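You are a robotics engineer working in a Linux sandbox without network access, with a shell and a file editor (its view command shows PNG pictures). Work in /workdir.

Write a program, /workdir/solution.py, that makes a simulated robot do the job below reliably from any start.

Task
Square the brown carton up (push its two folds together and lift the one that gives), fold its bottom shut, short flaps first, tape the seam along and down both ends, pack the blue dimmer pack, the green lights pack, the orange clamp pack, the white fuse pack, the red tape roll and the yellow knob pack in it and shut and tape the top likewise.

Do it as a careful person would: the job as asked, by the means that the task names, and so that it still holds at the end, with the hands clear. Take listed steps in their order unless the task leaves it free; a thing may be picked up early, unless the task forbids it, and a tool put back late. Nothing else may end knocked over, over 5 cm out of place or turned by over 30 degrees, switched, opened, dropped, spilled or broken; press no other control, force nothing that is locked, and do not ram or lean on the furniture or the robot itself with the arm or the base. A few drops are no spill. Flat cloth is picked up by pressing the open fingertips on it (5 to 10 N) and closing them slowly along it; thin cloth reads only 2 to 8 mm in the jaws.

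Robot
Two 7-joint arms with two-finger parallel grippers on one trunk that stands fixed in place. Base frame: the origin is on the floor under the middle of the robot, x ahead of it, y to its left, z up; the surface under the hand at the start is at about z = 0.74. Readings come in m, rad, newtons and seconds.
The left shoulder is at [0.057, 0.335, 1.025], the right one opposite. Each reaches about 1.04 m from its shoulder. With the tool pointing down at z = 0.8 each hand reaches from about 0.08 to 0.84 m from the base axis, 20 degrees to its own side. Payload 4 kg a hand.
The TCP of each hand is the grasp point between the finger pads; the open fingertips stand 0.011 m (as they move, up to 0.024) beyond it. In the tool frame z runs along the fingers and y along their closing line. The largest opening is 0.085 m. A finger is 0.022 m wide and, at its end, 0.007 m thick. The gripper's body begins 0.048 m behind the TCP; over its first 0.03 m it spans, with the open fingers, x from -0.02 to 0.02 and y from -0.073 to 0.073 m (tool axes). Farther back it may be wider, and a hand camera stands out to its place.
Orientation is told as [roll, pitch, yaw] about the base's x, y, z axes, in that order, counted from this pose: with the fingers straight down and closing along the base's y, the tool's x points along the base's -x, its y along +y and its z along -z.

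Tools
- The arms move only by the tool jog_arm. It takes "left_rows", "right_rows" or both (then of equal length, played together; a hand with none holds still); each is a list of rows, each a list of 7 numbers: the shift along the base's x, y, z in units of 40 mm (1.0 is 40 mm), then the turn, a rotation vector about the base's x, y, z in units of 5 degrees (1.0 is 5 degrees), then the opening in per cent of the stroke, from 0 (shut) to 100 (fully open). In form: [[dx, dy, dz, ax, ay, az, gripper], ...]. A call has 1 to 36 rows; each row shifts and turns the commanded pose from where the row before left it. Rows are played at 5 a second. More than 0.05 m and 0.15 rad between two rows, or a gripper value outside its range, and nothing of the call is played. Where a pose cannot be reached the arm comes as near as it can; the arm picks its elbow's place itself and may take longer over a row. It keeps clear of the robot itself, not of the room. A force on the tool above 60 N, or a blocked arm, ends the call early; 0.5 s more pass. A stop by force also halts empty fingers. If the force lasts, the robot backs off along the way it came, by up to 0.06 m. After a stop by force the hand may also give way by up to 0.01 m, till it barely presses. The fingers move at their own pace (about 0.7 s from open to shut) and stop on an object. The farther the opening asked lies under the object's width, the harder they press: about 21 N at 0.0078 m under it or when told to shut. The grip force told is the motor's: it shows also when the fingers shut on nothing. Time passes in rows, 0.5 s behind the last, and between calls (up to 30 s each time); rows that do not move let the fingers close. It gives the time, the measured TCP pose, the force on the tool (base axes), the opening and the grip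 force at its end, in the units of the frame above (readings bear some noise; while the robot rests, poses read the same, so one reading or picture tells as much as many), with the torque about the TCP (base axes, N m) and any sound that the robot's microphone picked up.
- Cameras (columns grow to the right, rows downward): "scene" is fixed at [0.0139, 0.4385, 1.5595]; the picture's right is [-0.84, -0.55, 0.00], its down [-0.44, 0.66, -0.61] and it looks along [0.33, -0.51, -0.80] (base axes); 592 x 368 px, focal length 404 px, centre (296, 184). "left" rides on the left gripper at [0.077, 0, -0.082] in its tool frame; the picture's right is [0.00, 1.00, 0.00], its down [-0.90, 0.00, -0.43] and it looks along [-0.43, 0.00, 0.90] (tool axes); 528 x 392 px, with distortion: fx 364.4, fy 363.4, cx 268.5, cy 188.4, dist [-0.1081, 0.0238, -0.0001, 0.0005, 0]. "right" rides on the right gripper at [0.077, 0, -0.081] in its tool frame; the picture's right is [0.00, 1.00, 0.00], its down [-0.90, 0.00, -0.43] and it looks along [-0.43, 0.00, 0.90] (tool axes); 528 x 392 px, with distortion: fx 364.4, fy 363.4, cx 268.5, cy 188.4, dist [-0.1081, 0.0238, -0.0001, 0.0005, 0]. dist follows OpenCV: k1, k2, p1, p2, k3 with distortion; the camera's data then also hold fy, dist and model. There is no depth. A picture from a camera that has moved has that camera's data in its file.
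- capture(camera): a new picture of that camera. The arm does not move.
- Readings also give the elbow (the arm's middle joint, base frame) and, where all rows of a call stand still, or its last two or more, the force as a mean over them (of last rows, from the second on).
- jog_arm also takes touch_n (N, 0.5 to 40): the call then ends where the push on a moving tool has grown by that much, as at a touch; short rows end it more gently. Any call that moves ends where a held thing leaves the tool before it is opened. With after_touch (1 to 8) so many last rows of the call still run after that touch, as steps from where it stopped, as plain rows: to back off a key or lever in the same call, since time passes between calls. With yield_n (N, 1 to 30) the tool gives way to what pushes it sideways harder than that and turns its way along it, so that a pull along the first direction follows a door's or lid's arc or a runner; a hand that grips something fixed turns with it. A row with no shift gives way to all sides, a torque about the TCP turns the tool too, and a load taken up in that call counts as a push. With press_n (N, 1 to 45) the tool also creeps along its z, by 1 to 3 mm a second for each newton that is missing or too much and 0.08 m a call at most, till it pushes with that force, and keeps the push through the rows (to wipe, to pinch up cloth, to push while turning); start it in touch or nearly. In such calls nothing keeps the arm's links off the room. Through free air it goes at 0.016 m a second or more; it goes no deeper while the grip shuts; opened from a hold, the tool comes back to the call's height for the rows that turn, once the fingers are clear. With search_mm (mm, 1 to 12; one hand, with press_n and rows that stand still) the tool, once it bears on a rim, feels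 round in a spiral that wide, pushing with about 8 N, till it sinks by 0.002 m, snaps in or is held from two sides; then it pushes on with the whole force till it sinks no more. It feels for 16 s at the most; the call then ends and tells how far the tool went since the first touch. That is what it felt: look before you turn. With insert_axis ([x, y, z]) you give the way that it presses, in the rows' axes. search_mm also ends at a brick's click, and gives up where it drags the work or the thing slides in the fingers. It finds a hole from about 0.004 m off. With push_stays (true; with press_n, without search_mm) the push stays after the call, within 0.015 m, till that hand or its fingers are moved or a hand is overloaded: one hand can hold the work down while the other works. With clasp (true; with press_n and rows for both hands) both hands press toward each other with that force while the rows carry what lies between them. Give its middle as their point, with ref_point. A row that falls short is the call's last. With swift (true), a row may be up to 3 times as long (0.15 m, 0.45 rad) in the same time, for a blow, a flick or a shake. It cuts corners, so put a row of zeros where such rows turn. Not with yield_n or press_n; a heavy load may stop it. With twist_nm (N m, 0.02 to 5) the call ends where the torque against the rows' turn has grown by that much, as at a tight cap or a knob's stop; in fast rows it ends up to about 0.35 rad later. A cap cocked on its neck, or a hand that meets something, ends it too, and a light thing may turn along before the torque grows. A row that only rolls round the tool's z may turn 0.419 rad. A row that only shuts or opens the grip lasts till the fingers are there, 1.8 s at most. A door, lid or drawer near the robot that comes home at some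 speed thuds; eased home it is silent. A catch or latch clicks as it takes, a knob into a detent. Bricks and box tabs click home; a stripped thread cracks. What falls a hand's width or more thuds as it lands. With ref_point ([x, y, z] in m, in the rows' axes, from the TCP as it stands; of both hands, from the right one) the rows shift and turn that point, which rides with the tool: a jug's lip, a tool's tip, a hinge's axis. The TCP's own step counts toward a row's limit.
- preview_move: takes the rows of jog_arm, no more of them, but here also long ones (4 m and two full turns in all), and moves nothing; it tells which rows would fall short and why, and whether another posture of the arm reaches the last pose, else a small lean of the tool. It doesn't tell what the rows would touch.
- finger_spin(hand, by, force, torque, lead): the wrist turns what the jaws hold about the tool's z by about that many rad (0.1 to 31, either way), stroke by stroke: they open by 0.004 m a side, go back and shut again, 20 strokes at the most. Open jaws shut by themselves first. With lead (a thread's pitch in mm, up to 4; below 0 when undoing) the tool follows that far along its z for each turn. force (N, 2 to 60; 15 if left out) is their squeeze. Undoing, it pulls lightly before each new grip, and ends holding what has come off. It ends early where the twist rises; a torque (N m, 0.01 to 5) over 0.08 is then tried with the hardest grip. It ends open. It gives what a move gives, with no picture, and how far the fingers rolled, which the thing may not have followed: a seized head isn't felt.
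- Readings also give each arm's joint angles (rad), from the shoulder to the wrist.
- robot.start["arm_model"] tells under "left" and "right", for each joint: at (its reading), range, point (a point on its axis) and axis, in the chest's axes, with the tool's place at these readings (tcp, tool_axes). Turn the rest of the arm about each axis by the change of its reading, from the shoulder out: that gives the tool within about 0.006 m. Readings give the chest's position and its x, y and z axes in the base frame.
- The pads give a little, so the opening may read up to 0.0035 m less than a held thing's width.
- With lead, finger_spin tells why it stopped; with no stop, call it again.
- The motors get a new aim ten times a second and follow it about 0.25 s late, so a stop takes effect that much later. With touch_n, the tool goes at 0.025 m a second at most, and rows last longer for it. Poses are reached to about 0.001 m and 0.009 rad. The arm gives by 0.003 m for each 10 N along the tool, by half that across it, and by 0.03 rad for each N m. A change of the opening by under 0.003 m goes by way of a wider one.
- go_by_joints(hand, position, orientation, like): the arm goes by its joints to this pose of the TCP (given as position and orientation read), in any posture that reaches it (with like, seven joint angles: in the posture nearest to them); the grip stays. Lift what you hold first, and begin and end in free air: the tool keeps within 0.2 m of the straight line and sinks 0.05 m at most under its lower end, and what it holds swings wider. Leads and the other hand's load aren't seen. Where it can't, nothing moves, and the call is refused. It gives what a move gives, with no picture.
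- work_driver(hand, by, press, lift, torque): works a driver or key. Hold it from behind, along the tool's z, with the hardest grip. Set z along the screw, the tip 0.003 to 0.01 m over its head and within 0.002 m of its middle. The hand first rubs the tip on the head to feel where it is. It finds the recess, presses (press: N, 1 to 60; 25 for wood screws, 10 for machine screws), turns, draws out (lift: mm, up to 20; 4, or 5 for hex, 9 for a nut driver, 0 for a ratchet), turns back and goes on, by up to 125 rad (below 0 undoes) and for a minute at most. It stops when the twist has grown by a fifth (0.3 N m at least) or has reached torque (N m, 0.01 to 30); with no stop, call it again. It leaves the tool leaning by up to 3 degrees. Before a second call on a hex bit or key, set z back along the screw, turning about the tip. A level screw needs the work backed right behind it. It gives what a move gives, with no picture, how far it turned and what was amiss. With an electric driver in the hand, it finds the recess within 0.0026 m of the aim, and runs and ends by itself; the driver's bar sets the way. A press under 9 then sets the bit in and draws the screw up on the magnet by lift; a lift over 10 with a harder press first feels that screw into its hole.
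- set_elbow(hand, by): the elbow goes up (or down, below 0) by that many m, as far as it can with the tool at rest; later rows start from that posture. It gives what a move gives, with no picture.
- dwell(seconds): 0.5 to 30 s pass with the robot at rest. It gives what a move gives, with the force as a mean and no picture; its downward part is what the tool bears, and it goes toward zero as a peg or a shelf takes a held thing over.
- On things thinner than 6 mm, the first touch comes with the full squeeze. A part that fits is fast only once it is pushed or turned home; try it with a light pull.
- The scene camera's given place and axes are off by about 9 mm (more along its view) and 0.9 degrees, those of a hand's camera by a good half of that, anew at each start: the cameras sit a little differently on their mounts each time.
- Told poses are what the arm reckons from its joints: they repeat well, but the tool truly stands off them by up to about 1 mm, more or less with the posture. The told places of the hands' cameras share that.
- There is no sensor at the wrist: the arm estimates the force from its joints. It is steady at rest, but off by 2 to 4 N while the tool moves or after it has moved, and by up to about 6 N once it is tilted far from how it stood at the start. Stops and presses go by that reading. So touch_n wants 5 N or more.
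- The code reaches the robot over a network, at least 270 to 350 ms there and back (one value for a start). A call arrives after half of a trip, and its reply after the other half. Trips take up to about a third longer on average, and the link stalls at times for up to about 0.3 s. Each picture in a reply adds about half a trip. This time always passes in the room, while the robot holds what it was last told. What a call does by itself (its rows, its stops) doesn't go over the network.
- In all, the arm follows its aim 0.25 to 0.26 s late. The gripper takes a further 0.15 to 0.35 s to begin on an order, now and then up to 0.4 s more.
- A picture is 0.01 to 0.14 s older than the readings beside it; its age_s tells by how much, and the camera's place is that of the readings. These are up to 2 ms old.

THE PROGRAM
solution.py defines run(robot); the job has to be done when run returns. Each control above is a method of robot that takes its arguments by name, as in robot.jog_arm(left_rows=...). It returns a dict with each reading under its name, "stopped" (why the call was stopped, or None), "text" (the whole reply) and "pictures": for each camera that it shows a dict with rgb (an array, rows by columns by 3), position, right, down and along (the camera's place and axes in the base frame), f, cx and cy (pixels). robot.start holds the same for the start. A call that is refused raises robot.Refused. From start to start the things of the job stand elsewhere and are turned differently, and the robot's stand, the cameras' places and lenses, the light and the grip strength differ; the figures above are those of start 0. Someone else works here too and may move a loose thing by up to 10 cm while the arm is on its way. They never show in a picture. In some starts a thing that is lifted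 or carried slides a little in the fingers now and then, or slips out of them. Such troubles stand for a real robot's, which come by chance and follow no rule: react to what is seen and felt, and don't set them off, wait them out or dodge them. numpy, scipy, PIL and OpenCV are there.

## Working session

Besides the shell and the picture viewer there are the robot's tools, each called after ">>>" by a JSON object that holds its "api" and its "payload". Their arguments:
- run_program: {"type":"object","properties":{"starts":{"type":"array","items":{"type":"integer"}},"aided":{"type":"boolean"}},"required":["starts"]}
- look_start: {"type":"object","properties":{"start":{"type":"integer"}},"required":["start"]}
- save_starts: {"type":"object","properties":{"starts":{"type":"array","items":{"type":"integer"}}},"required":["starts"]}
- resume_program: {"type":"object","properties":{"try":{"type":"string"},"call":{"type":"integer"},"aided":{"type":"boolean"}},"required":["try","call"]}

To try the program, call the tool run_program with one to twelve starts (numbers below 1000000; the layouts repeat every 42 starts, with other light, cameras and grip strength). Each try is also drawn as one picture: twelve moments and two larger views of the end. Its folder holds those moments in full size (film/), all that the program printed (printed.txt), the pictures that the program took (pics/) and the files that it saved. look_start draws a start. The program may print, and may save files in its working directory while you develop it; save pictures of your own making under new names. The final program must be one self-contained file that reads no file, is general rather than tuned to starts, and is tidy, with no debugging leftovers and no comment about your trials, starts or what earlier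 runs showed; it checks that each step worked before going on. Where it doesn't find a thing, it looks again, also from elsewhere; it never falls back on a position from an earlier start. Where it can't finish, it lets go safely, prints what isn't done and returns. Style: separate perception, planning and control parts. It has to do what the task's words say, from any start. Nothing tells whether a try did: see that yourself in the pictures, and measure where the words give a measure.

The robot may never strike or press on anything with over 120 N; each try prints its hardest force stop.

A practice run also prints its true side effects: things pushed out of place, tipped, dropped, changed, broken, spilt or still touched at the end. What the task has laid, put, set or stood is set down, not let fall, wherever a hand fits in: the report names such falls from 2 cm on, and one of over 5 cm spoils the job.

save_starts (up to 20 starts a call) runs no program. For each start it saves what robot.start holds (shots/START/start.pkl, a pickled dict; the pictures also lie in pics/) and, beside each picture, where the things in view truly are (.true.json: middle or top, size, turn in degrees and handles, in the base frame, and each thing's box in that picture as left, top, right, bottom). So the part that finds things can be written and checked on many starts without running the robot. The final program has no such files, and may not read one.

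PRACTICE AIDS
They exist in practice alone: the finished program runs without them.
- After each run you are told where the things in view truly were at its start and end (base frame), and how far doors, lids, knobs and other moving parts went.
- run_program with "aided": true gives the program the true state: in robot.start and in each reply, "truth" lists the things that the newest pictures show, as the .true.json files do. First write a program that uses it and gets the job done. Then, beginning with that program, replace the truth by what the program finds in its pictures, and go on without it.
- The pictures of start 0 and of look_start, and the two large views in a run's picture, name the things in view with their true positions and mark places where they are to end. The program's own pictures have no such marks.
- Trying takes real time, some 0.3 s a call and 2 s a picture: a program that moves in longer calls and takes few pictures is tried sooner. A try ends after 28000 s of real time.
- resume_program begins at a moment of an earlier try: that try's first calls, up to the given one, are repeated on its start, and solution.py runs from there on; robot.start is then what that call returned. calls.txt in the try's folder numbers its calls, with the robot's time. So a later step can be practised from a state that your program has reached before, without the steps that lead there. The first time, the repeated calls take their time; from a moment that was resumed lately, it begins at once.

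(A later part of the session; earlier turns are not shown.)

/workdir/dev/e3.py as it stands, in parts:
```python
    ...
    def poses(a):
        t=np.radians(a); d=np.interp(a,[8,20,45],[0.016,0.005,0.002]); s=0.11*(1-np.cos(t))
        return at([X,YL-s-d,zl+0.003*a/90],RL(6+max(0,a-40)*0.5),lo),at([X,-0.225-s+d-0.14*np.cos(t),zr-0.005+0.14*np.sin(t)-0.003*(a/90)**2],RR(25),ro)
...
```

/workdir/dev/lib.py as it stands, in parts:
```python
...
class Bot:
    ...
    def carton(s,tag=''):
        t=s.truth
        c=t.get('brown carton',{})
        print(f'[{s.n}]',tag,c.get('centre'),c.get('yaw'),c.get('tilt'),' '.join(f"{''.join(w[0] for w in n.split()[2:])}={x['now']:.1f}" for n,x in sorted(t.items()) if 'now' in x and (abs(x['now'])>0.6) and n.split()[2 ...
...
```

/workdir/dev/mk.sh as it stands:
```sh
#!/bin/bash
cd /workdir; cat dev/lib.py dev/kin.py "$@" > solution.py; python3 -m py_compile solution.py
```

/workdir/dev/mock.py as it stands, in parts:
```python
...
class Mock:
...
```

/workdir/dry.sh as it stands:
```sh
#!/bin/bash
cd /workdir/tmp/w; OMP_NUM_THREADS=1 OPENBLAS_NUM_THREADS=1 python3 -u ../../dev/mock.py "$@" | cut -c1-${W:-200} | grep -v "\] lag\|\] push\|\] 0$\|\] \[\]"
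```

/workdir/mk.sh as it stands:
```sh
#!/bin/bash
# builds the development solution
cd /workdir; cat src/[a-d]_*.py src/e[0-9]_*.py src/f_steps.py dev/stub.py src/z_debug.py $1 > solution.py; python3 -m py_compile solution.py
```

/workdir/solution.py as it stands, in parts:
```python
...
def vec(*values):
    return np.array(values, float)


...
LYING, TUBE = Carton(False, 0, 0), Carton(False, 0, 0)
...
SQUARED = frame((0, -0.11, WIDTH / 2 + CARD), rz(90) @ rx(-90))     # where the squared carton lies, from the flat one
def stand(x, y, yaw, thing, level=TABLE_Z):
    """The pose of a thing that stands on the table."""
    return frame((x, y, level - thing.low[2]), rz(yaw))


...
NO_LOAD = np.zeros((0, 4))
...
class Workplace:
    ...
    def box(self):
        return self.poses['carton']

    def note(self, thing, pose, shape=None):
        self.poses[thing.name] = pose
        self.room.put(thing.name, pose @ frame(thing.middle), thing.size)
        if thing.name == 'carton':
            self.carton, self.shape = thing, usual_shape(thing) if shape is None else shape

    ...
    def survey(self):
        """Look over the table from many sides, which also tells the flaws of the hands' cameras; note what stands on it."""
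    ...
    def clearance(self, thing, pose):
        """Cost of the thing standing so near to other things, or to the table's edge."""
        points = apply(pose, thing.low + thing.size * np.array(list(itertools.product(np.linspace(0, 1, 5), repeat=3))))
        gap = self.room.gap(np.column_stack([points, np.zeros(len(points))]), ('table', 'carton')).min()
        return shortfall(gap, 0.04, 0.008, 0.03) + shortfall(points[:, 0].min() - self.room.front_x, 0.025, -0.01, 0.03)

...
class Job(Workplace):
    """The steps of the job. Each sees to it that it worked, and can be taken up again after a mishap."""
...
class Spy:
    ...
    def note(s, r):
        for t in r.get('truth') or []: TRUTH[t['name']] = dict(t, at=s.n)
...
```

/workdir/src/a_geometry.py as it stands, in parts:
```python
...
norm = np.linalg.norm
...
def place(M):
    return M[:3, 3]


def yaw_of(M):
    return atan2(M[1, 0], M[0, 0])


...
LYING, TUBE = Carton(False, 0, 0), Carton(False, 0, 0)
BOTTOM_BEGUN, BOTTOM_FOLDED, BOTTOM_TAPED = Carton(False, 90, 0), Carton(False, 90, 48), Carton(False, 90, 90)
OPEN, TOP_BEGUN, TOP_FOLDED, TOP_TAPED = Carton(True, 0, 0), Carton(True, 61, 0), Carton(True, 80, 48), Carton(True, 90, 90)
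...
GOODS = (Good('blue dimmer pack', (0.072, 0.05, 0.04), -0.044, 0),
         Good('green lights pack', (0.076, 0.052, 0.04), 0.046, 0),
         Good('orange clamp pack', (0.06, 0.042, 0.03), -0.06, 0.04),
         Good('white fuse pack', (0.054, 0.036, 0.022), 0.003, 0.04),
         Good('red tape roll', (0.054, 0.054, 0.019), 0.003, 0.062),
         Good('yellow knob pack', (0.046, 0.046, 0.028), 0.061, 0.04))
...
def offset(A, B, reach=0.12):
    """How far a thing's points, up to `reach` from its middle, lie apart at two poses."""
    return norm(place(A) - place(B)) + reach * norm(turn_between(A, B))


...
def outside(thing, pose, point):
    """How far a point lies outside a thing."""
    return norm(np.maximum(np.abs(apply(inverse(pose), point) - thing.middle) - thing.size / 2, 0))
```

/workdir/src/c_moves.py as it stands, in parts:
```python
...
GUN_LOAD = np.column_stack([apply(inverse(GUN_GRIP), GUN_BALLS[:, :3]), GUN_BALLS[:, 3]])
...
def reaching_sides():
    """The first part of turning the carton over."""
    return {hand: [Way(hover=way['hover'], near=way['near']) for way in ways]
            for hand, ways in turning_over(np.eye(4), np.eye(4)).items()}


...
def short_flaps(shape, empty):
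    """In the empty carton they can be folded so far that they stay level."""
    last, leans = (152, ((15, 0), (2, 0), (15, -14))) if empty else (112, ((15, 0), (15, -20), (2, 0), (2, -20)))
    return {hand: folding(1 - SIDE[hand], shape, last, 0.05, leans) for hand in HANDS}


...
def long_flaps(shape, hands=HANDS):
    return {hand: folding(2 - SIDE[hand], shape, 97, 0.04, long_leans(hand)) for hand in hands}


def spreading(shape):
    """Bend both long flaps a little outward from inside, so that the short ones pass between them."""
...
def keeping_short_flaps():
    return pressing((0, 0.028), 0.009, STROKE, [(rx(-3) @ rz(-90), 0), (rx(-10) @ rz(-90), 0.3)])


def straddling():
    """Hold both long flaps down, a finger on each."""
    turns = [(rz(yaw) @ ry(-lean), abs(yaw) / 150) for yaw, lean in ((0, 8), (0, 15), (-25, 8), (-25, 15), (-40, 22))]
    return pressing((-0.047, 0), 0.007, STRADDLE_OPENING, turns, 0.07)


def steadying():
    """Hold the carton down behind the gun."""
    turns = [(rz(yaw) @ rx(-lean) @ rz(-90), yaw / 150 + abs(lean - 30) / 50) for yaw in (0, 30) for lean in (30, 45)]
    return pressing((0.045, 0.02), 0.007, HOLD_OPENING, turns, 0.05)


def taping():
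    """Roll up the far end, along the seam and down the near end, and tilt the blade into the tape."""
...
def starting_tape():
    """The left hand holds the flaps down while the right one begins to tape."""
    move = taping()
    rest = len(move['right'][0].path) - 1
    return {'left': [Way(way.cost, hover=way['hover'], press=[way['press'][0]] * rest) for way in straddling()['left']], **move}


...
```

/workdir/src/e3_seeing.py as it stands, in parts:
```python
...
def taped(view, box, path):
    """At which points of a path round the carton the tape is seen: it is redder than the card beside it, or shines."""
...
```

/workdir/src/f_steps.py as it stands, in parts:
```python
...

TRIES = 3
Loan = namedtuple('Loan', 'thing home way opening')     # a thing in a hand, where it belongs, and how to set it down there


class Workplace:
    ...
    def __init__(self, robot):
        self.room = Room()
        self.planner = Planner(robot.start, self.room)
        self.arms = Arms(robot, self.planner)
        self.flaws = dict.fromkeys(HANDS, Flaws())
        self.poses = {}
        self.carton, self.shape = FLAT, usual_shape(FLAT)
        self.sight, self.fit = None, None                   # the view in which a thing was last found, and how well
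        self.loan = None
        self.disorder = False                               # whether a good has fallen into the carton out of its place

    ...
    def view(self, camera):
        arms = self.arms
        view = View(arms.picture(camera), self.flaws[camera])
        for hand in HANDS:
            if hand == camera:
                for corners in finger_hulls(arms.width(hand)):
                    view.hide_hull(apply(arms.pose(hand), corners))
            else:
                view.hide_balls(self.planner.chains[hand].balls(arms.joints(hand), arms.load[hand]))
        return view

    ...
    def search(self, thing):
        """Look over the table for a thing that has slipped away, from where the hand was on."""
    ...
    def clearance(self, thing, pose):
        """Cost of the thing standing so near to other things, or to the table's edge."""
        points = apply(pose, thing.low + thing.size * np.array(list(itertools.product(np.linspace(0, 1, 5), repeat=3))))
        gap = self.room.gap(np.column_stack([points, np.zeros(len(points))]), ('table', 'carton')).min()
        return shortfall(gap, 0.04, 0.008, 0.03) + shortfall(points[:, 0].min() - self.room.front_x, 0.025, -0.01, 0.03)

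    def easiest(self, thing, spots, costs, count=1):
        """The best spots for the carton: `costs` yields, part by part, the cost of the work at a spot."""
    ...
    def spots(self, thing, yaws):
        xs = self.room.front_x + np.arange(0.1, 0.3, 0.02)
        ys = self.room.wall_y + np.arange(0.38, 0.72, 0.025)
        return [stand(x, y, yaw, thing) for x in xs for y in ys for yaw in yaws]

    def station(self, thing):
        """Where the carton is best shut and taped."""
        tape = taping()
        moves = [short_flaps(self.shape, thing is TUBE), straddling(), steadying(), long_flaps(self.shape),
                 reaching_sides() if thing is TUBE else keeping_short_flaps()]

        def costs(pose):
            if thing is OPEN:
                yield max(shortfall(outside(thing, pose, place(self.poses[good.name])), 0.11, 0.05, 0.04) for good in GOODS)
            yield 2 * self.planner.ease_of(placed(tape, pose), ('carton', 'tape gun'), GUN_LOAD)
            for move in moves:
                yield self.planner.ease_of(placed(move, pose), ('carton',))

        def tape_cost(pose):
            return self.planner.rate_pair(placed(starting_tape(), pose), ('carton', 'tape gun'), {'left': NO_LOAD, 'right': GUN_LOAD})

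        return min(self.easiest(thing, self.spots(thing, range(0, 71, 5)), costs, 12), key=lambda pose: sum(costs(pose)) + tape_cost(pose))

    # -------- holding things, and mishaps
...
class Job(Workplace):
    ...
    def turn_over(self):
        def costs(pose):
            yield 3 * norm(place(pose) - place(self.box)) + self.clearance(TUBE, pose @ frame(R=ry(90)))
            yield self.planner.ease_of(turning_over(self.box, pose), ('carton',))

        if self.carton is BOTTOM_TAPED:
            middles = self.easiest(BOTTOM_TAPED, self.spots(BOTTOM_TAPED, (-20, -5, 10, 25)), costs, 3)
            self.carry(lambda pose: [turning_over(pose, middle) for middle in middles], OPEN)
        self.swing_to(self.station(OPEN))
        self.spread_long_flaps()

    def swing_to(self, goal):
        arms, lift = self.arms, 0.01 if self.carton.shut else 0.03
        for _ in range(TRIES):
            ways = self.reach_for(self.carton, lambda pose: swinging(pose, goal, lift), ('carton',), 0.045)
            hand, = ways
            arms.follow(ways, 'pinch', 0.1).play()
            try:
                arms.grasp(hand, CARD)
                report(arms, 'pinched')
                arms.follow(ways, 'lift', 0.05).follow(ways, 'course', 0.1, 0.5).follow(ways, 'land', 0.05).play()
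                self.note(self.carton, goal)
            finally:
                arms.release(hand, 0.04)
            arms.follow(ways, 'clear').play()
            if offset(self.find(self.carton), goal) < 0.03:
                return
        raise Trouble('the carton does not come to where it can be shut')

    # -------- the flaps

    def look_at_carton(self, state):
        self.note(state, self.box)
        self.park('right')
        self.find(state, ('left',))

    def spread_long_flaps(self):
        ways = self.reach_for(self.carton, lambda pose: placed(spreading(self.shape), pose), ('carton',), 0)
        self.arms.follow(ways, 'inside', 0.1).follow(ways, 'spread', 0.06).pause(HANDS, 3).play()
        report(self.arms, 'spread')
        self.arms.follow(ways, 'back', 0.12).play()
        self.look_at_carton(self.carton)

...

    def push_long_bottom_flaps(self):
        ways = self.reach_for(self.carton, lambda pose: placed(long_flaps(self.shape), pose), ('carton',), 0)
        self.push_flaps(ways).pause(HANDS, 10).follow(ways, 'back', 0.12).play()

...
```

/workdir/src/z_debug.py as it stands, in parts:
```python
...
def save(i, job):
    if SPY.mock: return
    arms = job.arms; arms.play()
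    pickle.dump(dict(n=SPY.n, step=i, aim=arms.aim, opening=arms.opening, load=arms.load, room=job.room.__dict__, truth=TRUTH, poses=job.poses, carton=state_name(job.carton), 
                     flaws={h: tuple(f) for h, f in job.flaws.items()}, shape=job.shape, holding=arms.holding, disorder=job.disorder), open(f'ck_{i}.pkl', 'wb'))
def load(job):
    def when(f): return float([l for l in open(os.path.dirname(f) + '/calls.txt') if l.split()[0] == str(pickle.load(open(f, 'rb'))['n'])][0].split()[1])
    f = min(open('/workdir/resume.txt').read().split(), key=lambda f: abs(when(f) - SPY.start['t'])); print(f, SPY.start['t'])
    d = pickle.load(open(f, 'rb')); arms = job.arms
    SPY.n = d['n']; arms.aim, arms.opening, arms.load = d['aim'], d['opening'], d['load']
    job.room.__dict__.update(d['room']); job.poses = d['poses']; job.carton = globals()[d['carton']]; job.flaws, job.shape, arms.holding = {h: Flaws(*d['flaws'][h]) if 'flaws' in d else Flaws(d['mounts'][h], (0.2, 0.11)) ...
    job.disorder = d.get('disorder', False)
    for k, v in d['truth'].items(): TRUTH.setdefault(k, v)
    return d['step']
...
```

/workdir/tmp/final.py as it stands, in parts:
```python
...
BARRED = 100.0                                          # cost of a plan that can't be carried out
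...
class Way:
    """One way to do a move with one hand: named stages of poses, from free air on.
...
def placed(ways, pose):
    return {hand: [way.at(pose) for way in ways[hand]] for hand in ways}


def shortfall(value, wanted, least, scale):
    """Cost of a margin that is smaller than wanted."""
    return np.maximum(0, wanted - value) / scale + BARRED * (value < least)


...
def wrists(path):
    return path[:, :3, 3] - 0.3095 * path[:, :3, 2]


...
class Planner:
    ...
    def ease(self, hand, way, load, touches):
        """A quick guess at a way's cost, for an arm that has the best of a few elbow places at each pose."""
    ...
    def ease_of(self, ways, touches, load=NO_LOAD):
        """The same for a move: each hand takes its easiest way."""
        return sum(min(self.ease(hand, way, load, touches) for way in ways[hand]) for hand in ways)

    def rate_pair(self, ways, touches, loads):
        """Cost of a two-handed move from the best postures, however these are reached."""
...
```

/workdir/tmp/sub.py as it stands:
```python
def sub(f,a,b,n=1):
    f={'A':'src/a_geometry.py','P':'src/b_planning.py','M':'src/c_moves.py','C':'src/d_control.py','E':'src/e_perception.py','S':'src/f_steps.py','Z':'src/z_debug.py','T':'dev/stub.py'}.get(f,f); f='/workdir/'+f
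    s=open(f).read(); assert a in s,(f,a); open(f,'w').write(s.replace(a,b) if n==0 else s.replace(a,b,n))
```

```bash
cd /workdir && mkdir -p old/v61 && cp src/*.py old/v61/ && cd tmp && cat > e_st.py <<'EOF'
from sub import sub
sub('S', '''        """Where the carton is best shut and taped."""
        tape = taping()
        moves = [short_flaps(self.shape, thing is TUBE), straddling(), steadying(), long_flaps(self.shape),
                 reaching_sides() if thing is TUBE else keeping_short_flaps()]

        def costs(pose):
            if thing is OPEN:
                yield max(shortfall(outside(thing, pose, place(self.poses[good.name])), 0.11, 0.05, 0.04) for good in GOODS)
            yield 2 * self.planner.ease_of(placed(tape, pose), ('carton', 'tape gun'), GUN_LOAD)
            for move in moves:
                yield self.planner.ease_of(placed(move, pose), ('carton',))
''', '''        """Where the carton is best shut and taped; if need be, its short flaps are folded elsewhere."""
        tape, short = taping(), short_flaps(self.shape, not thing.shut)
        moves = [straddling(), steadying(), long_flaps(self.shape), keeping_short_flaps() if thing.shut else reaching_sides()]

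        def costs(pose):
            if thing is OPEN:
                yield max(shortfall(outside(thing, pose, place(self.poses[good.name])), 0.11, 0.05, 0.04) for good in GOODS)
            yield min(self.effort(short, pose), 25)
            yield 2 * self.planner.ease_of(placed(tape, pose), ('carton', 'tape gun'), GUN_LOAD)
            for move in moves:
                yield self.effort(move, pose)
''')
sub('S', "self.spots(thing, range(0, 71, 5)), costs, 12)", "self.spots(thing, [*range(70, -21, -5)]), costs, 12)")
sub('S', '''    def station(self, thing):
''', '''    def effort(self, move, pose):
        return self.planner.ease_of(placed(move, pose), ('carton',))

    def station(self, thing):
''')
sub('S', '''    # -------- the flaps
''', '''    def bring_within_reach(self, *moves):
        """Swing the carton, whose long flaps still stand, to another spot if the arms can't do these moves where it is."""
        def costs(pose):
            yield 3 * norm(place(pose) - place(self.box))
            yield from (self.effort(move, pose) for move in moves)

        if sum(costs(self.box)) >= BARRED:
            spot = self.station(self.carton)
            if sum(costs(spot)) >= BARRED:
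                spot, = self.easiest(self.carton, self.spots(self.carton, range(50, 91, 5)), costs)
            self.swing_to(spot)

    # -------- the flaps
''')
sub('S', '''    def spread_long_flaps(self):
''', '''    def spread_long_flaps(self):
        self.bring_within_reach(spreading(self.shape))
''')
sub('S', '''                self.spread_long_flaps()
            ways = self.reach_for''', '''                self.spread_long_flaps()
            self.bring_within_reach(short_flaps(self.shape, not self.carton.shut))
            ways = self.reach_for''')
sub('S', '''    def push_long_bottom_flaps(self):
''', '''    def push_long_bottom_flaps(self):
        self.bring_within_reach(long_flaps(self.shape), taping())
''')
sub('S', '''        arms = self.arms
        keep = self.reach_for''', '''        arms = self.arms
        self.bring_within_reach(long_flaps(self.shape), taping())
        keep = self.reach_for''')
EOF
python3 e_st.py; cd ..; ./mk.sh; (time timeout 500 ./dry.sh 35) 2>&1 | cut -c1-170 | tail -60
```

```text
===== 35
[0 0s] STEP 0 find the things call 0 cpu 0 real 0
[8 13s]   plan survey look 0.0s cost 100.0 []
[8 13s]   plan survey look 0.0s cost 100.0 []
[8 13s]   plan survey look 0.0s cost 100.0 []
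[11 16s]   plan survey look 0.0s cost 100.0 []
[11 16s]   plan survey look 0.0s cost 100.0 []
[16 26s] STEP 1 square the carton up call 16 cpu 1 real 0
[18 28s]   spot lay_ready 0.1s [ 0.648 -0.179] 0 0.0 [0.6 0. ]
[25 39s]   spot lay_ready 0.0s [ 0.648 -0.179] 0 0.0 [0. 0.]
[39 81s] STEP 2 stand it bottom up call 39 cpu 3 real 3
Trying again to stand it bottom up: there is no room on the table that the arms reach.
[39 81s] TROUBLE ['stand_up', 'station', '_spy_easiest', 'easiest']
Trying again to stand it bottom up: there is no room on the table that the arms reach.
[40 83s] TROUBLE ['stand_up', 'station', '_spy_easiest', 'easiest']
Trying again to stand it bottom up: there is no room on the table that the arms reach.
[40 83s] TROUBLE ['stand_up', 'station', '_spy_easiest', 'easiest']
Trying again to stand it bottom up: there is no room on the table that the arms reach.
[40 83s] TROUBLE ['stand_up', 'station', '_spy_easiest', 'easiest']
[40 83s] FAILED (Trouble('there is no room on the table that the arms reach'), ['do', 'stand_up', 'station', '_spy_easiest', 'easiest'])

real	0m46.111s
user	0m45.995s
sys	0m0.079s
```

```bash
cd /workdir && cat > tmp/l35.py <<'EOF'
import sys,pickle,numpy as np,os
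sys.path.insert(0,'/workdir/dev'); from mock import Mock
os.chdir('/workdir/tmp/w'); S={}; exec(compile(open('/workdir/solution.py').read(),'solution.py','exec'),S); globals().update(S)
S['SPY']=Spy(Mock(S,35)); job=Job(S['SPY']); job.survey(); job.note(LYING,job.box@SQUARED); pl=job.planner
shape=vec(0,0,0,0,0)
M=dict(tape=taping(),short=short_flaps(shape,True),strad=straddling(),steady=steadying(),long=long_flaps(shape),sides=reaching_sides(),keep=keeping_short_flaps(),spread=spreading(shape))
print(job.room.front_x,job.room.wall_y,'clear',list(M))
for thing in (TUBE,OPEN):
  for x in (0.598,0.618):
    for y in (-0.25,-0.2,-0.15):
        for yaw in (-20,-10,-5,0,70,85):
            pose=stand(x,y,yaw,thing)
            print(x,y,yaw,'%5.1f'%job.clearance(thing,pose),' '.join('%5.1f'%min(99,pl.ease_of(placed(m,pose),('carton','tape gun'),GUN_LOAD if k=='tape' else NO_LOAD)) for k,m in M.items()))
EOF
python3 tmp/l35.py 2>&1 | grep -v plan | sed 's/ 99.0/    -/g'
```

```text
0.49800000000000005 -0.774 clear ['tape', 'short', 'strad', 'steady', 'long', 'sides', 'keep', 'spread']
0.598 -0.25 -20 101.6     -     -   0.3   0.5   0.2   0.4     -   0.2
0.598 -0.25 -10 101.3     -     -   0.3   0.5   0.0   0.0     -   0.2
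0.598 -0.25 -5   1.2     -     -   0.3   0.2   0.0   0.0     -   0.0
0.598 -0.25 0   1.0     -     -   0.3   0.2   0.0   0.0     -   0.0
0.598 -0.25 70   1.0     -   1.8     -   0.0     -     -     -     -
0.598 -0.25 85   0.2     -   0.4     -   0.0     -     -     -     -
0.598 -0.2 -20 101.6     -     -   0.0   0.4   0.2   0.0     -   0.2
0.598 -0.2 -10 101.3     -     -   0.2   0.2   0.0   0.0     -   0.0
0.598 -0.2 -5   1.2     -     -   0.2   0.2   0.0   0.0     -   0.0
0.598 -0.2 0   1.0     -     -   0.2   0.2   0.0   0.0     -   0.0
0.598 -0.2 70   1.0     -   0.3     -   0.0     -     -     -     -
0.598 -0.2 85   0.2     -   0.4     -   0.0     -     -     -     -
0.598 -0.15 -20 101.8     -     -   0.0   0.2   0.2   0.0     -   0.2
0.598 -0.15 -10 101.3     -     -   0.0   0.2   0.0   0.0     -   0.0
0.598 -0.15 -5   1.2     -     -   0.0   0.2   0.0   0.0     -   0.0
0.598 -0.15 0   1.0     -     -   0.0   0.0   0.0   0.0     -   0.0
0.598 -0.15 70   1.9     -   0.3     -   0.0     -     -   0.8     -
0.598 -0.15 85   0.7     -   0.1     -   0.0     -     -   1.5     -
0.618 -0.25 -20   0.9     -     -   0.3   0.5   0.2     -     -   0.3
0.618 -0.25 -10   0.7     -     -   0.3   0.5   0.1   0.0     -   0.2
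0.618 -0.25 -5   0.5     -     -   0.3   0.5   0.0   0.0     -   0.2
0.618 -0.25 0   0.3     -     -   0.4   0.4   0.0   0.0     -   0.0
0.618 -0.25 70   0.3     -     -     -   0.0     -     -     -     -
0.618 -0.25 85   0.0     -   0.6     -   0.0     -     -     -     -
0.618 -0.2 -20   0.9     -     -   0.2   0.5   0.2   0.8     -   0.2
0.618 -0.2 -10   0.7     -     -   0.3   0.2   0.0   0.0     -   0.2
0.618 -0.2 -5   0.5     -     -   0.3   0.2   0.0   0.0     -   0.0
0.618 -0.2 0   0.3     -     -   0.3   0.2   0.0   0.0     -   0.0
0.618 -0.2 70   0.3     -   1.2     -   0.0     -     -     -     -
0.618 -0.2 85   0.0     -   0.4     -   0.0     -     -     -     -
0.618 -0.15 -20   1.2     -     -   0.0   0.2   0.2   0.1     -   0.2
0.618 -0.15 -10   0.7     -     -   0.0   0.2   0.0   0.0     -   0.0
0.618 -0.15 -5   0.5     -     -   0.0   0.2   0.0   0.0     -   0.0
0.618 -0.15 0   0.3     -     -   0.0   0.2   0.0   0.0     -   0.0
0.618 -0.15 70   1.2     -   0.3     -   0.0     -     -   1.7     -
0.618 -0.15 85   0.5     -   0.4     -   0.0     -     -     -     -
0.598 -0.25 -20 101.6     -     -   0.2   0.5   0.2   0.6     -   0.2
0.598 -0.25 -10 101.3     -     -   0.3   0.2   0.0   0.0     -   0.0
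0.598 -0.25 -5   1.2     -     -   0.3   0.2   0.0   0.0     -   0.0
0.598 -0.25 0   1.0     -     -   0.3   0.2   0.0   0.0     -   0.0
0.598 -0.25 70   1.0     -   0.3     -   0.0     -     -     -     -
0.598 -0.25 85   0.2     -   0.3     -   0.0     -     -     -     -
0.598 -0.2 -20 101.6     -     -   0.0   0.2   0.1   0.0     -   0.2
0.598 -0.2 -10 101.3     -     -   0.0   0.2   0.0   0.0     -   0.0
0.598 -0.2 -5   1.2     -     -   0.0   0.2   0.0   0.1     -   0.0
0.598 -0.2 0   1.0     -     -   0.0   0.0   0.0   0.1     -   0.0
0.598 -0.2 70   1.0     -   0.3     -   0.0     -     -   1.4     -
0.598 -0.2 85   0.2     -   0.0     -   0.0     -     -     -     -
0.598 -0.15 -20 101.8     -     -   0.0   0.2   0.0   0.0     -   0.0
0.598 -0.15 -10 101.3     -     -   0.0   0.2   0.0   0.0   1.4   0.0
0.598 -0.15 -5   1.2     -     -   0.0   0.0   0.0   0.0   1.0   0.0
0.598 -0.15 0   1.0     -     -   0.0   0.0   0.0   0.0   0.6   0.0
0.598 -0.15 70   1.9     -   0.3     -   0.0     -     -   0.3     -
0.598 -0.15 85   0.7     -   0.0     -   0.0     -     -   0.3     -
0.618 -0.25 -20   0.9     -     -   0.3   0.5   0.2     -     -   0.2
0.618 -0.25 -10   0.7     -     -   0.3   0.5   0.0   0.0     -   0.2
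0.618 -0.25 -5   0.5     -     -   0.3   0.2   0.0   0.0     -   0.0
0.618 -0.25 0   0.3     -     -   0.3   0.2   0.0   0.0     -   0.0
0.618 -0.25 70   0.3     -   1.1     -   0.0     -     -     -     -
0.618 -0.25 85   0.0     -   0.3     -   0.0     -     -     -     -
0.618 -0.2 -20   0.9     -     -   0.0   0.2   0.2   1.0     -   0.2
0.618 -0.2 -10   0.7     -     -   0.0   0.2   0.0   0.0     -   0.0
0.618 -0.2 -5   0.5     -     -   0.2   0.2   0.0   0.0     -   0.0
0.618 -0.2 0   0.3     -     -   0.2   0.2   0.0   0.1     -   0.0
0.618 -0.2 70   0.3     -   0.3     -   0.0     -     -     -     -
0.618 -0.2 85   0.0     -   0.3     -   0.0     -     -     -     -
0.618 -0.15 -20   1.2     -     -   0.0   0.2   0.2   0.0     -   0.2
0.618 -0.15 -10   0.7     -     -   0.0   0.2   0.0   0.0     -   0.0
0.618 -0.15 -5   0.5     -     -   0.0   0.2   0.0   0.0     -   0.0
0.618 -0.15 0   0.3     -     -   0.0   0.0   0.0   0.0   1.6   0.0
0.618 -0.15 70   1.2     -   0.3     -   0.0     -     -   0.3     -
0.618 -0.15 85   0.5     -   0.0     -   0.0     -     -   0.8     -
```

```bash
cd /workdir && cat > tmp/l35b.py <<'EOF'
exec(open('/workdir/tmp/l35.py').read().split("print(job.room")[0])
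ch=pl.chains['right']
def detail(pose):
    way=placed(taping(),pose)['right'][0]; out=[]
    for w in (way,*way.then):
        for n,st in w.stages.items():
            span=norm(wrists(st)-ch.shoulder,axis=1)
            c=pl.ease('right',Way(a=st),GUN_LOAD,('carton','tape gun'))
            out.append('%s %.2f%s'%(n[:4],span.max(),'!' if c>=100 else '' if c<1 else '(%.0f)'%c))
    return ' '.join(out)
for x,y,yaw in ((0.598,-0.2,-5),(0.618,-0.2,-10),(0.618,-0.2,-20),(0.618,-0.15,-20),(0.618,-0.15,-30),(0.618,-0.28,-20)):
    print(x,y,yaw,detail(stand(x,y,yaw,TUBE)))
print(job.poses['leaflet'][:2,3])
EOF
python3 tmp/l35b.py 2>&1 | grep -v plan
```

```text
0.598 -0.2 -5 hove 0.64 besi 0.72 pres 0.68 leg 0.69 corn 0.70 alon 0.63 alon 0.63! corn 0.23! pres 0.20! leg 0.18! cut 0.33 leav 0.38
0.618 -0.2 -10 hove 0.64 besi 0.72 pres 0.68 leg 0.69 corn 0.70 alon 0.63 alon 0.63! corn 0.22! pres 0.19! leg 0.17! cut 0.33 leav 0.38
0.618 -0.2 -20 hove 0.61 besi 0.68 pres 0.64 leg 0.65 corn 0.66 alon 0.59 alon 0.59! corn 0.20! pres 0.18! leg 0.15! cut 0.30 leav 0.35
0.618 -0.15 -20 hove 0.60 besi 0.67 pres 0.63 leg 0.64 corn 0.66 alon 0.59 alon 0.59! corn 0.22! pres 0.19! leg 0.17! cut 0.30 leav 0.35
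0.618 -0.15 -30 hove 0.57 besi 0.63 pres 0.58 leg 0.60 corn 0.61 alon 0.55 alon 0.55 corn 0.25! pres 0.24! leg 0.22! cut 0.31 leav 0.35
0.618 -0.28 -20 hove 0.62 besi 0.70 pres 0.66 leg 0.67 corn 0.68 alon 0.61 alon 0.61! corn 0.20! pres 0.17! leg 0.15! cut 0.31 leav 0.36
[ 0.863 -0.245]
```

```bash
cd /workdir && cat > tmp/l35c.py <<'EOF'
exec(open('/workdir/tmp/l35.py').read().split("print(job.room")[0])
print(list(M))
for thing in (TUBE,OPEN):
  for x in (0.6,0.615,0.635):
    for y in (-0.3,-0.25,-0.2,-0.15,-0.1):
        for yaw in range(-80,21,10):
            pose=stand(x,y,yaw,thing)
            c=job.clearance(thing,pose)
            if c>50: continue
            t=pl.ease_of(placed(M['tape'],pose),('carton','tape gun'),GUN_LOAD)
            if t<50 and x<0.63: print(thing.shut,x,y,yaw,'%5.1f'%c,' '.join('%5.1f'%min(99,pl.ease_of(placed(m,pose),('carton','tape gun'),GUN_LOAD if k=='tape' else NO_LOAD)) for k,m in M.items()))
EOF
python3 tmp/l35c.py 2>&1 | grep -v plan | sed 's/ 99.0/    -/g'
```

```text
['tape', 'short', 'strad', 'steady', 'long', 'sides', 'keep', 'spread']
False 0.6 -0.3 -80   0.4   0.0     -     -     -     -     -     -     -
False 0.6 -0.3 -70   0.9   0.0     -     -     -     -     -     -     -
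False 0.6 -0.25 -80   0.4   0.0     -     -     -     -     -     -     -
False 0.6 -0.25 -70   0.9   0.0     -     -     -     -     -     -     -
False 0.6 -0.2 -80   0.4   0.0     -   0.5     -     -     -     -     -
False 0.6 -0.2 -70   0.9   0.0     -   0.0     -     -     -     -     -
False 0.6 -0.15 -80   1.1   0.0     -   0.0     -     -     -     -     -
False 0.6 -0.15 -70   1.8   0.0     -   0.0     -     -     -     -     -
False 0.615 -0.3 -80   0.0   0.0     -     -     -     -     -     -     -
False 0.615 -0.3 -70   0.4   0.0     -     -     -     -     -     -     -
False 0.615 -0.3 -60   0.8   0.0     -     -     -     -     -     -     -
False 0.615 -0.25 -80   0.0   0.0     -     -     -     -     -     -     -
False 0.615 -0.25 -70   0.4   0.0     -     -     -     -     -     -     -
False 0.615 -0.25 -60   0.8   0.0     -     -     -     -     -     -     -
False 0.615 -0.25 -50   1.0   0.0     -   1.7     -     -     -     -     -
False 0.615 -0.2 -80   0.0   0.0     -   1.3     -     -     -     -     -
False 0.615 -0.2 -70   0.4   0.0     -   0.4     -     -     -     -     -
False 0.615 -0.2 -60   0.8   0.0     -   0.0     -     -     -     -     -
False 0.615 -0.2 -50   1.0   0.0     -   0.0     -     -     -     -     -
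False 0.615 -0.15 -80   0.7   0.0     -   0.0     -     -     -     -     -
False 0.615 -0.15 -70   1.3   0.0     -   0.0     -     -     -     -     -
False 0.615 -0.15 -60   1.8   0.0     -   0.0     -     -     -     -     -
False 0.615 -0.15 -50   2.1   0.0     -   0.0     -     -     -     -     -
False 0.615 -0.15 -40   2.1   0.0     -   0.0   1.5     -     -     -   1.6
True 0.6 -0.3 -80   0.4   0.0     -     -     -     -     -     -     -
True 0.6 -0.3 -70   0.9   0.0     -     -     -     -     -     -     -
True 0.6 -0.25 -80   0.4   0.0     -   1.0     -     -     -     -     -
True 0.6 -0.25 -70   0.9   0.0     -   0.3     -     -     -     -     -
True 0.6 -0.2 -80   0.4   0.0     -   0.0     -     -     -     -     -
True 0.6 -0.2 -70   0.9   0.0     -   0.0     -     -     -     -     -
True 0.6 -0.15 -80   1.1   0.5     -   0.0     -     -     -     -     -
True 0.6 -0.15 -70   1.8   0.1     -   0.0     -     -     -     -     -
True 0.615 -0.3 -80   0.0   0.0     -     -     -     -     -     -     -
True 0.615 -0.3 -70   0.4   0.0     -     -     -     -     -     -     -
True 0.615 -0.3 -60   0.8   0.0     -     -     -     -     -     -     -
True 0.615 -0.25 -80   0.0   0.0     -     -     -     -     -     -     -
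True 0.615 -0.25 -70   0.4   0.0     -   1.0     -     -     -     -     -
True 0.615 -0.25 -60   0.8   0.0     -   0.4     -     -     -     -     -
True 0.615 -0.25 -50   1.0   0.0     -   0.2     -     -     -     -     -
True 0.615 -0.2 -80   0.0   0.0     -   0.0     -     -     -     -     -
True 0.615 -0.2 -70   0.4   0.0     -   0.0     -     -     -     -     -
True 0.615 -0.2 -60   0.8   0.0     -   0.0     -     -     -     -     -
True 0.615 -0.2 -50   1.0   0.0     -   0.0     -     -     -     -     -
True 0.615 -0.15 -80   0.7   0.5     -   0.0     -     -     -     -     -
True 0.615 -0.15 -70   1.3   0.2     -   0.0     -     -     -     -     -
True 0.615 -0.15 -60   1.8   0.0     -   0.0     -     -     -     -     -
True 0.615 -0.15 -50   2.1   0.0     -   0.0     -     -     -     -     -
True 0.615 -0.15 -40   2.1   0.0     -   0.0   0.6   0.8     -     -   0.2
```

```bash
cd /workdir && cp old/v61/f_steps.py src/ && cd tmp && cat > e_st.py <<'EOF'
from sub import sub
sub('S', '''        return shortfall(gap, 0.04, 0.008, 0.03) + shortfall(points[:, 0].min() - self.room.front_x, 0.025, -0.01, 0.03)
''', '''        inset = points[:, 0].min() - self.room.front_x
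        return shortfall(gap, 0.04, 0.008, 0.03) + shortfall(inset, 0.025, -0.045, 0.03) + MAKESHIFT * (inset < -0.01)
''')
sub('S', '''TRIES = 3
''', '''TRIES = 3
MAKESHIFT = 10.0                                        # cost of what is only done where nothing else is within reach
''')
sub('S', "np.arange(0.1, 0.3, 0.02)", "np.arange(0.28, 0.07, -0.02)")
sub('S', '''        """Where the carton is best shut and taped."""
        tape = taping()
        moves = [short_flaps(self.shape, thing is TUBE), straddling(), steadying(), long_flaps(self.shape),
                 reaching_sides() if thing is TUBE else keeping_short_flaps()]

        def costs(pose):
            if thing is OPEN:
                yield max(shortfall(outside(thing, pose, place(self.poses[good.name])), 0.11, 0.05, 0.04) for good in GOODS)
            yield 2 * self.planner.ease_of(placed(tape, pose), ('carton', 'tape gun'), GUN_LOAD)
            for move in moves:
                yield self.planner.ease_of(placed(move, pose), ('carton',))
''', '''        """Where the carton is best shut and taped; if need be, its short flaps are folded elsewhere."""
        tape, short = taping(), short_flaps(self.shape, not thing.shut)
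        moves = [straddling(), steadying(), long_flaps(self.shape), keeping_short_flaps() if thing.shut else reaching_sides()]

        def costs(pose):
            yield MAKESHIFT * (yaw_of(pose) < -1)
            if thing is OPEN:
                yield max(shortfall(outside(thing, pose, place(self.poses[good.name])), 0.11, 0.05, 0.04) for good in GOODS)
            yield 2 * self.planner.ease_of(placed(tape, pose), ('carton', 'tape gun'), GUN_LOAD)
            yield min(self.planner.ease_of(placed(short, pose), ('carton',)), 2 * MAKESHIFT)
            for move in moves:
                yield self.planner.ease_of(placed(move, pose), ('carton',))
''')
sub('S', "self.spots(thing, range(0, 71, 5)), costs, 12)", "self.spots(thing, range(70, -46, -5)), costs, 12)")
sub('S', '''    # -------- the flaps
''', '''    def bring_within_reach(self, *moves):
        """Swing the carton, whose long flaps still stand, to another spot if the arms can't do these moves where it is."""
        def costs(pose):
            yield 3 * norm(place(pose) - place(self.box))
            yield from (self.planner.ease_of(placed(move, pose), ('carton', 'tape gun')) for move in moves)

        if sum(costs(self.box)) >= BARRED:
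            spot = self.station(self.carton)
            if sum(costs(spot)) >= BARRED:
                spot, = self.easiest(self.carton, self.spots(self.carton, range(50, 91, 5)), costs)
            self.swing_to(spot)

    # -------- the flaps
''')
sub('S', '''    def spread_long_flaps(self):
''', '''    def spread_long_flaps(self):
        self.bring_within_reach(spreading(self.shape))
''')
sub('S', '''                self.spread_long_flaps()
            ways = self.reach_for''', '''                self.spread_long_flaps()
            self.bring_within_reach(short_flaps(self.shape, not self.carton.shut))
            ways = self.reach_for''')
sub('S', '''    def push_long_bottom_flaps(self):
''', '''    def push_long_bottom_flaps(self):
        self.bring_within_reach(long_flaps(self.shape), taping())
''')
sub('S', '''        arms = self.arms
        keep = self.reach_for''', '''        arms = self.arms
        self.bring_within_reach(long_flaps(self.shape), taping())
        keep = self.reach_for''')
EOF
python3 e_st.py; cd ..; ./mk.sh; cat > tmp/l35c.py <<'EOF'
exec(open('/workdir/tmp/l35.py').read().split("print(job.room")[0])
print(list(M))
for thing in (TUBE,OPEN):
  for x in (0.578,0.598):
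    for y in (-0.194,-0.169,-0.144,-0.119):
        for yaw in range(-50,21,5):
            pose=stand(x,y,yaw,thing)
            c=job.clearance(thing,pose)
            if c>50: continue
            t=pl.ease_of(placed(M['tape'],pose),('carton','tape gun'),GUN_LOAD)
            if t<50 and x<0.63: print(thing.shut,x,y,yaw,'%5.1f'%c,' '.join('%5.1f'%min(99,pl.ease_of(placed(m,pose),('carton','tape gun'),GUN_LOAD if k=='tape' else NO_LOAD)) for k,m in M.items()))
EOF
python3 tmp/l35c.py 2>&1 | grep -v plan | sed 's/ 99.0/    -/g'
```

```text
['tape', 'short', 'strad', 'steady', 'long', 'sides', 'keep', 'spread']
False 0.578 -0.194 -50  12.3   0.0     -   0.0     -     -     -     -     -
False 0.578 -0.169 -50  12.7   0.0     -   0.0     -     -     -     -     -
False 0.598 -0.194 -50  11.6   0.0     -   0.0     -     -     -     -     -
False 0.598 -0.194 -45  11.7   0.0     -   0.0     -     -     -     -     -
False 0.598 -0.169 -50  12.0   0.0     -   0.0     -     -     -     -     -
False 0.598 -0.169 -45  12.0   0.0     -   0.0     -     -     -     -     -
False 0.598 -0.169 -40  12.0   0.0     -   0.0   0.9   1.5     -     -   1.1
False 0.598 -0.144 -35  12.8   0.0     -   0.0   0.5   0.2     -     -   0.2
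True 0.578 -0.194 -50  12.3   0.0     -   0.0     -     -     -     -   1.7
True 0.578 -0.169 -50  12.7   0.0     -   0.0   1.5     -     -     -   1.0
True 0.598 -0.194 -50  11.6   0.0     -   0.0     -     -     -     -     -
True 0.598 -0.194 -45  11.7   0.0     -   0.0   2.1     -     -     -   1.5
True 0.598 -0.169 -50  12.0   0.0     -   0.0     -     -     -     -     -
True 0.598 -0.169 -45  12.0   0.0     -   0.0   1.4   1.8     -     -   0.8
```

```bash
cd /workdir && cp old/v61/f_steps.py src/ && cd tmp && cat > e_st.py <<'EOF'
from sub import sub
sub('S', '''        tape = taping()
        moves = [short_flaps(self.shape, thing is TUBE), straddling(), steadying(), long_flaps(self.shape),
                 reaching_sides() if thing is TUBE else keeping_short_flaps()]

        def costs(pose):
            if thing is OPEN:
                yield max(shortfall(outside(thing, pose, place(self.poses[good.name])), 0.11, 0.05, 0.04) for good in GOODS)
            yield 2 * self.planner.ease_of(placed(tape, pose), ('carton', 'tape gun'), GUN_LOAD)
            for move in moves:
                yield self.planner.ease_of(placed(move, pose), ('carton',))

        def tape_cost(pose):
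            return self.planner.rate_pair(placed(starting_tape(), pose), ('carton', 'tape gun'), {'left': NO_LOAD, 'right': GUN_LOAD})

''', '''        def tape_cost(pose):
            return self.planner.rate_pair(placed(starting_tape(), pose), ('carton', 'tape gun'), {'left': NO_LOAD, 'right': GUN_LOAD})

        costs = self.work_left(thing)
''')
sub('S', '''    def station(self, thing):
''', '''    def work_left(self, thing):
        """A function that yields the cost of each move still to be done at this end of the carton, if it stands at a pose."""
        tape = taping()
        moves = [short_flaps(self.shape, not thing.shut)] * (not thing.short)
        moves += [straddling(), steadying(), long_flaps(self.shape), keeping_short_flaps() if thing.shut else reaching_sides()]

        def costs(pose):
            for good in GOODS if thing.shut else ():
                if good.name in self.room.blocks:
                    yield shortfall(outside(thing, pose, place(self.poses[good.name])), 0.11, 0.05, 0.04)
            yield 2 * self.planner.ease_of(placed(tape, pose), ('carton', 'tape gun'), GUN_LOAD)
            for move in moves:
                yield self.planner.ease_of(placed(move, pose), ('carton',))

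        return costs

    def station(self, thing):
''')
EOF
echo skip; cd ..; grep -n "def fold" -A9 src/f_steps.py
```

```text
skip
411:    def fold(self, state, push):
412-        """Push flaps in, again if need be, till the carton is seen in the state wanted."""
413-        for _ in range(TRIES):
414-            push()
415-            self.look_at_carton(state)
416-            if (self.shape - usual_shape(state))[1:].min() > -22:
417-                return
418-        raise Trouble('its flaps do not stay folded')
419-
420-    def push_short_flaps(self):
```

```bash
cd /workdir/tmp && cat > e_st.py <<'EOF'
from sub import sub
sub('S', '''        self.loan = None
        self.disorder''', '''        self.spot = None                                    # where the carton is to stand while it is worked on
        self.loan = None
        self.disorder''')
sub('S', '''        arms, lift = self.arms, 0.01 if self.carton.shut else 0.03
''', '''        arms, lift, self.spot = self.arms, 0.01 if self.carton.shut else 0.03, goal
''')
sub('S', '''        for _ in range(TRIES):
            push()
''', '''        for _ in range(TRIES):
            if not self.carton.long and offset(self.box, self.spot) > 0.06:     # it has been shoved
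                self.swing_to(self.spot)
            push()
''')
sub('Z', "disorder=job.disorder)", "disorder=job.disorder, spot=job.spot)")
sub('Z', "job.disorder = d.get('disorder', False)", "job.disorder = d.get('disorder', False); job.spot = d.get('spot', job.poses.get('carton'))\n    if os.path.exists('/workdir/hook.txt'): exec(open('/workdir/hook.txt').read())")
EOF
python3 e_st.py; cd ..; ./mk.sh; python3 - <<'EOF'
import re,glob,numpy as np
for f in sorted(glob.glob('/workdir/runs/061*/out.txt')):
    spot=None; s=''
    for l in open(f):
        m=re.search(r'spot station \S+ \[\s*(\S+)\s+(\S+)\s*\] (\S+)',l)
        if m: spot=np.array([float(x) for x in m.groups()]); s+=' | %s'%spot
        m=re.search(r'find (BOTTOM_BEGUN|TOP_BEGUN|BOTTOM_FOLDED|TOP_FOLDED) . \[\s*(\S+)\s+(\S+)\s*\] (\S+)',l)
        if m: p=np.array([float(x) for x in m.groups()[1:]]); s+=' %.0f'%(1000*(np.linalg.norm(p[:2]-spot[:2])+0.12*np.radians(abs(p[2]-spot[2]))))
    print(f[-15:-8],s)
EOF
grep -n "STEP" runs/061_start85/out.txt | cut -c1-90
```

```text
start76  | [ 0.41  -0.192 45.   ] 75 82 | [ 0.41  -0.192 50.   ] 26 30
start78  | [ 0.432 -0.142 45.   ] 40 44 | [ 0.452 -0.142 45.   ] 13 11
start79  | [ 0.41  -0.267 35.   ] 24 25 | [ 0.43  -0.292 35.   ] 3 4
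start80  | [ 0.382 -0.269 40.   ] 19 24 | [ 0.382 -0.294 40.   ] 50 43
start81  | [ 0.38  -0.242 45.   ] 72 72
start82  | [ 0.43  -0.146 45.   ] 38 38 | [ 0.41  -0.146 55.   ] 71 67
start83  | [ 0.412 -0.144 45.   ] 61 60 | [ 0.412 -0.144 55.   ] 76 71
start84  | [ 0.36  -0.094 65.   ] 123 123 | [ 0.34  -0.094 70.   ] | [ 0.34  -0.094 70.   ] 12 9
start85  | [ 0.41  -0.217 40.   ] 33 36 | [ 0.41  -0.242 45.   ] 6 4
1:[0 0s] STEP 0 find the things call 0 cpu 0 real 0
18:[20 34s] STEP 1 square the carton up call 20 cpu 23 real 95
27:[33 96s] STEP 2 stand it bottom up call 33 cpu 27 real 189
39:[55 172s] STEP 3 fold the short bottom flaps call 55 cpu 60 real 350
44:[77 230s] STEP 4 fold the long bottom flaps call 77 cpu 68 real 470
46:[86 261s] STEP 5 tape the bottom call 86 cpu 72 real 547
71:[130 373s] STEP 6 put the tape gun aside call 130 cpu 78 real 831
72:[130 373s] STEP 7 turn the carton over call 130 cpu 78 real 831
84:[162 487s] STEP 8 pack the blue dimmer pack call 162 cpu 118 real 1072
88:[173 516s] STEP 9 pack the green lights pack call 173 cpu 120 real 1118
92:[184 544s] STEP 10 pack the orange clamp pack call 184 cpu 122 real 1166
96:[195 570s] STEP 11 pack the white fuse pack call 195 cpu 123 real 1205
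100:[206 598s] STEP 12 pack the red tape roll call 206 cpu 125 real 1244
104:[217 623s] STEP 13 pack the yellow knob pack call 217 cpu 127 real 1280
108:[230 662s] STEP 14 fold the short top flaps call 230 cpu 133 real 1339
111:[239 691s] STEP 15 fold the long top flaps call 239 cpu 136 real 1385
115:[253 733s] STEP 16 tape the top call 253 cpu 139 real 1454
140:[296 841s] STEP 17 put the tape gun back call 296 cpu 144 real 1679
141:[296 841s] STEP 18 take the hands away call 296 cpu 144 real 1679
```

```bash
cd /workdir && ls && wc -l src/*.py && cat mk.sh final.sh dig.sh dd.sh dry.sh dryall.sh
```

```text
__pycache__
ck
dd.sh
dev
dig.sh
drop.txt
dry.sh
dryall.sh
final.sh
mk.sh
old
pics
resume.txt
runs
shots
show.sh
solution.py
src
start0
tmp
   231 src/a_geometry.py
   391 src/b_planning.py
   333 src/c_moves.py
   197 src/d_control.py
   163 src/e1_pictures.py
   258 src/e2_models.py
   102 src/e3_seeing.py
   678 src/f_steps.py
   108 src/z_debug.py
  2461 total
#!/bin/bash
# builds the development solution
cd /workdir; cat src/[a-d]_*.py src/e[0-9]_*.py src/f_steps.py dev/stub.py src/z_debug.py $1 > solution.py; python3 -m py_compile solution.py
#!/bin/bash
# builds the final solution
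cd /workdir; cat src/[a-d]_*.py src/e[0-9]_*.py src/f_steps.py | grep -vE "^\s*(say|report)\(" > tmp/final.py
cp tmp/final.py ${1:-solution.py}; python3 -m py_compile tmp/final.py; grep -nE "\bsay\(|report\(|SPY|traceback" tmp/final.py; wc -l tmp/final.py
#!/bin/bash
# digest of runs: ./dig.sh 052 [pattern]
for d in /workdir/runs/$1*; do echo "== $(basename $d)"; grep -E "TROUBLE|Trying|cut short|FAILED|NOT |moved|TEXT|REFUSED|DONE|cost 100${2:+|$2}" $d/out.txt | cut -c1-${W:-190}; done
#!/bin/bash
d=$(ls -d /workdir/runs/* | tail -1); echo $d
grep -vE "^\s+\[[0-9]+\] TEXT \['(heard|stopped)|gripped|\] put L|\]  L F|TROUBLE.*check_hold|lost its hold|find OPEN|STEP" $d/out.txt | cut -c1-${W:-170}
#!/bin/bash
cd /workdir/tmp/w; OMP_NUM_THREADS=1 OPENBLAS_NUM_THREADS=1 python3 -u ../../dev/mock.py "$@" | cut -c1-${W:-200} | grep -v "\] lag\|\] push\|\] 0$\|\] \[\]"
#!/bin/bash
cd /workdir; cp solution.py tmp/sol_mock.py; mkdir -p tmp/dry; L=${@:-$(seq 0 41)}
for n in $L; do echo $n; done | SOL=/workdir/tmp/sol_mock.py nice xargs -P 2 -I{} sh -c './dry.sh {} > tmp/dry/{}.txt 2>&1'
```

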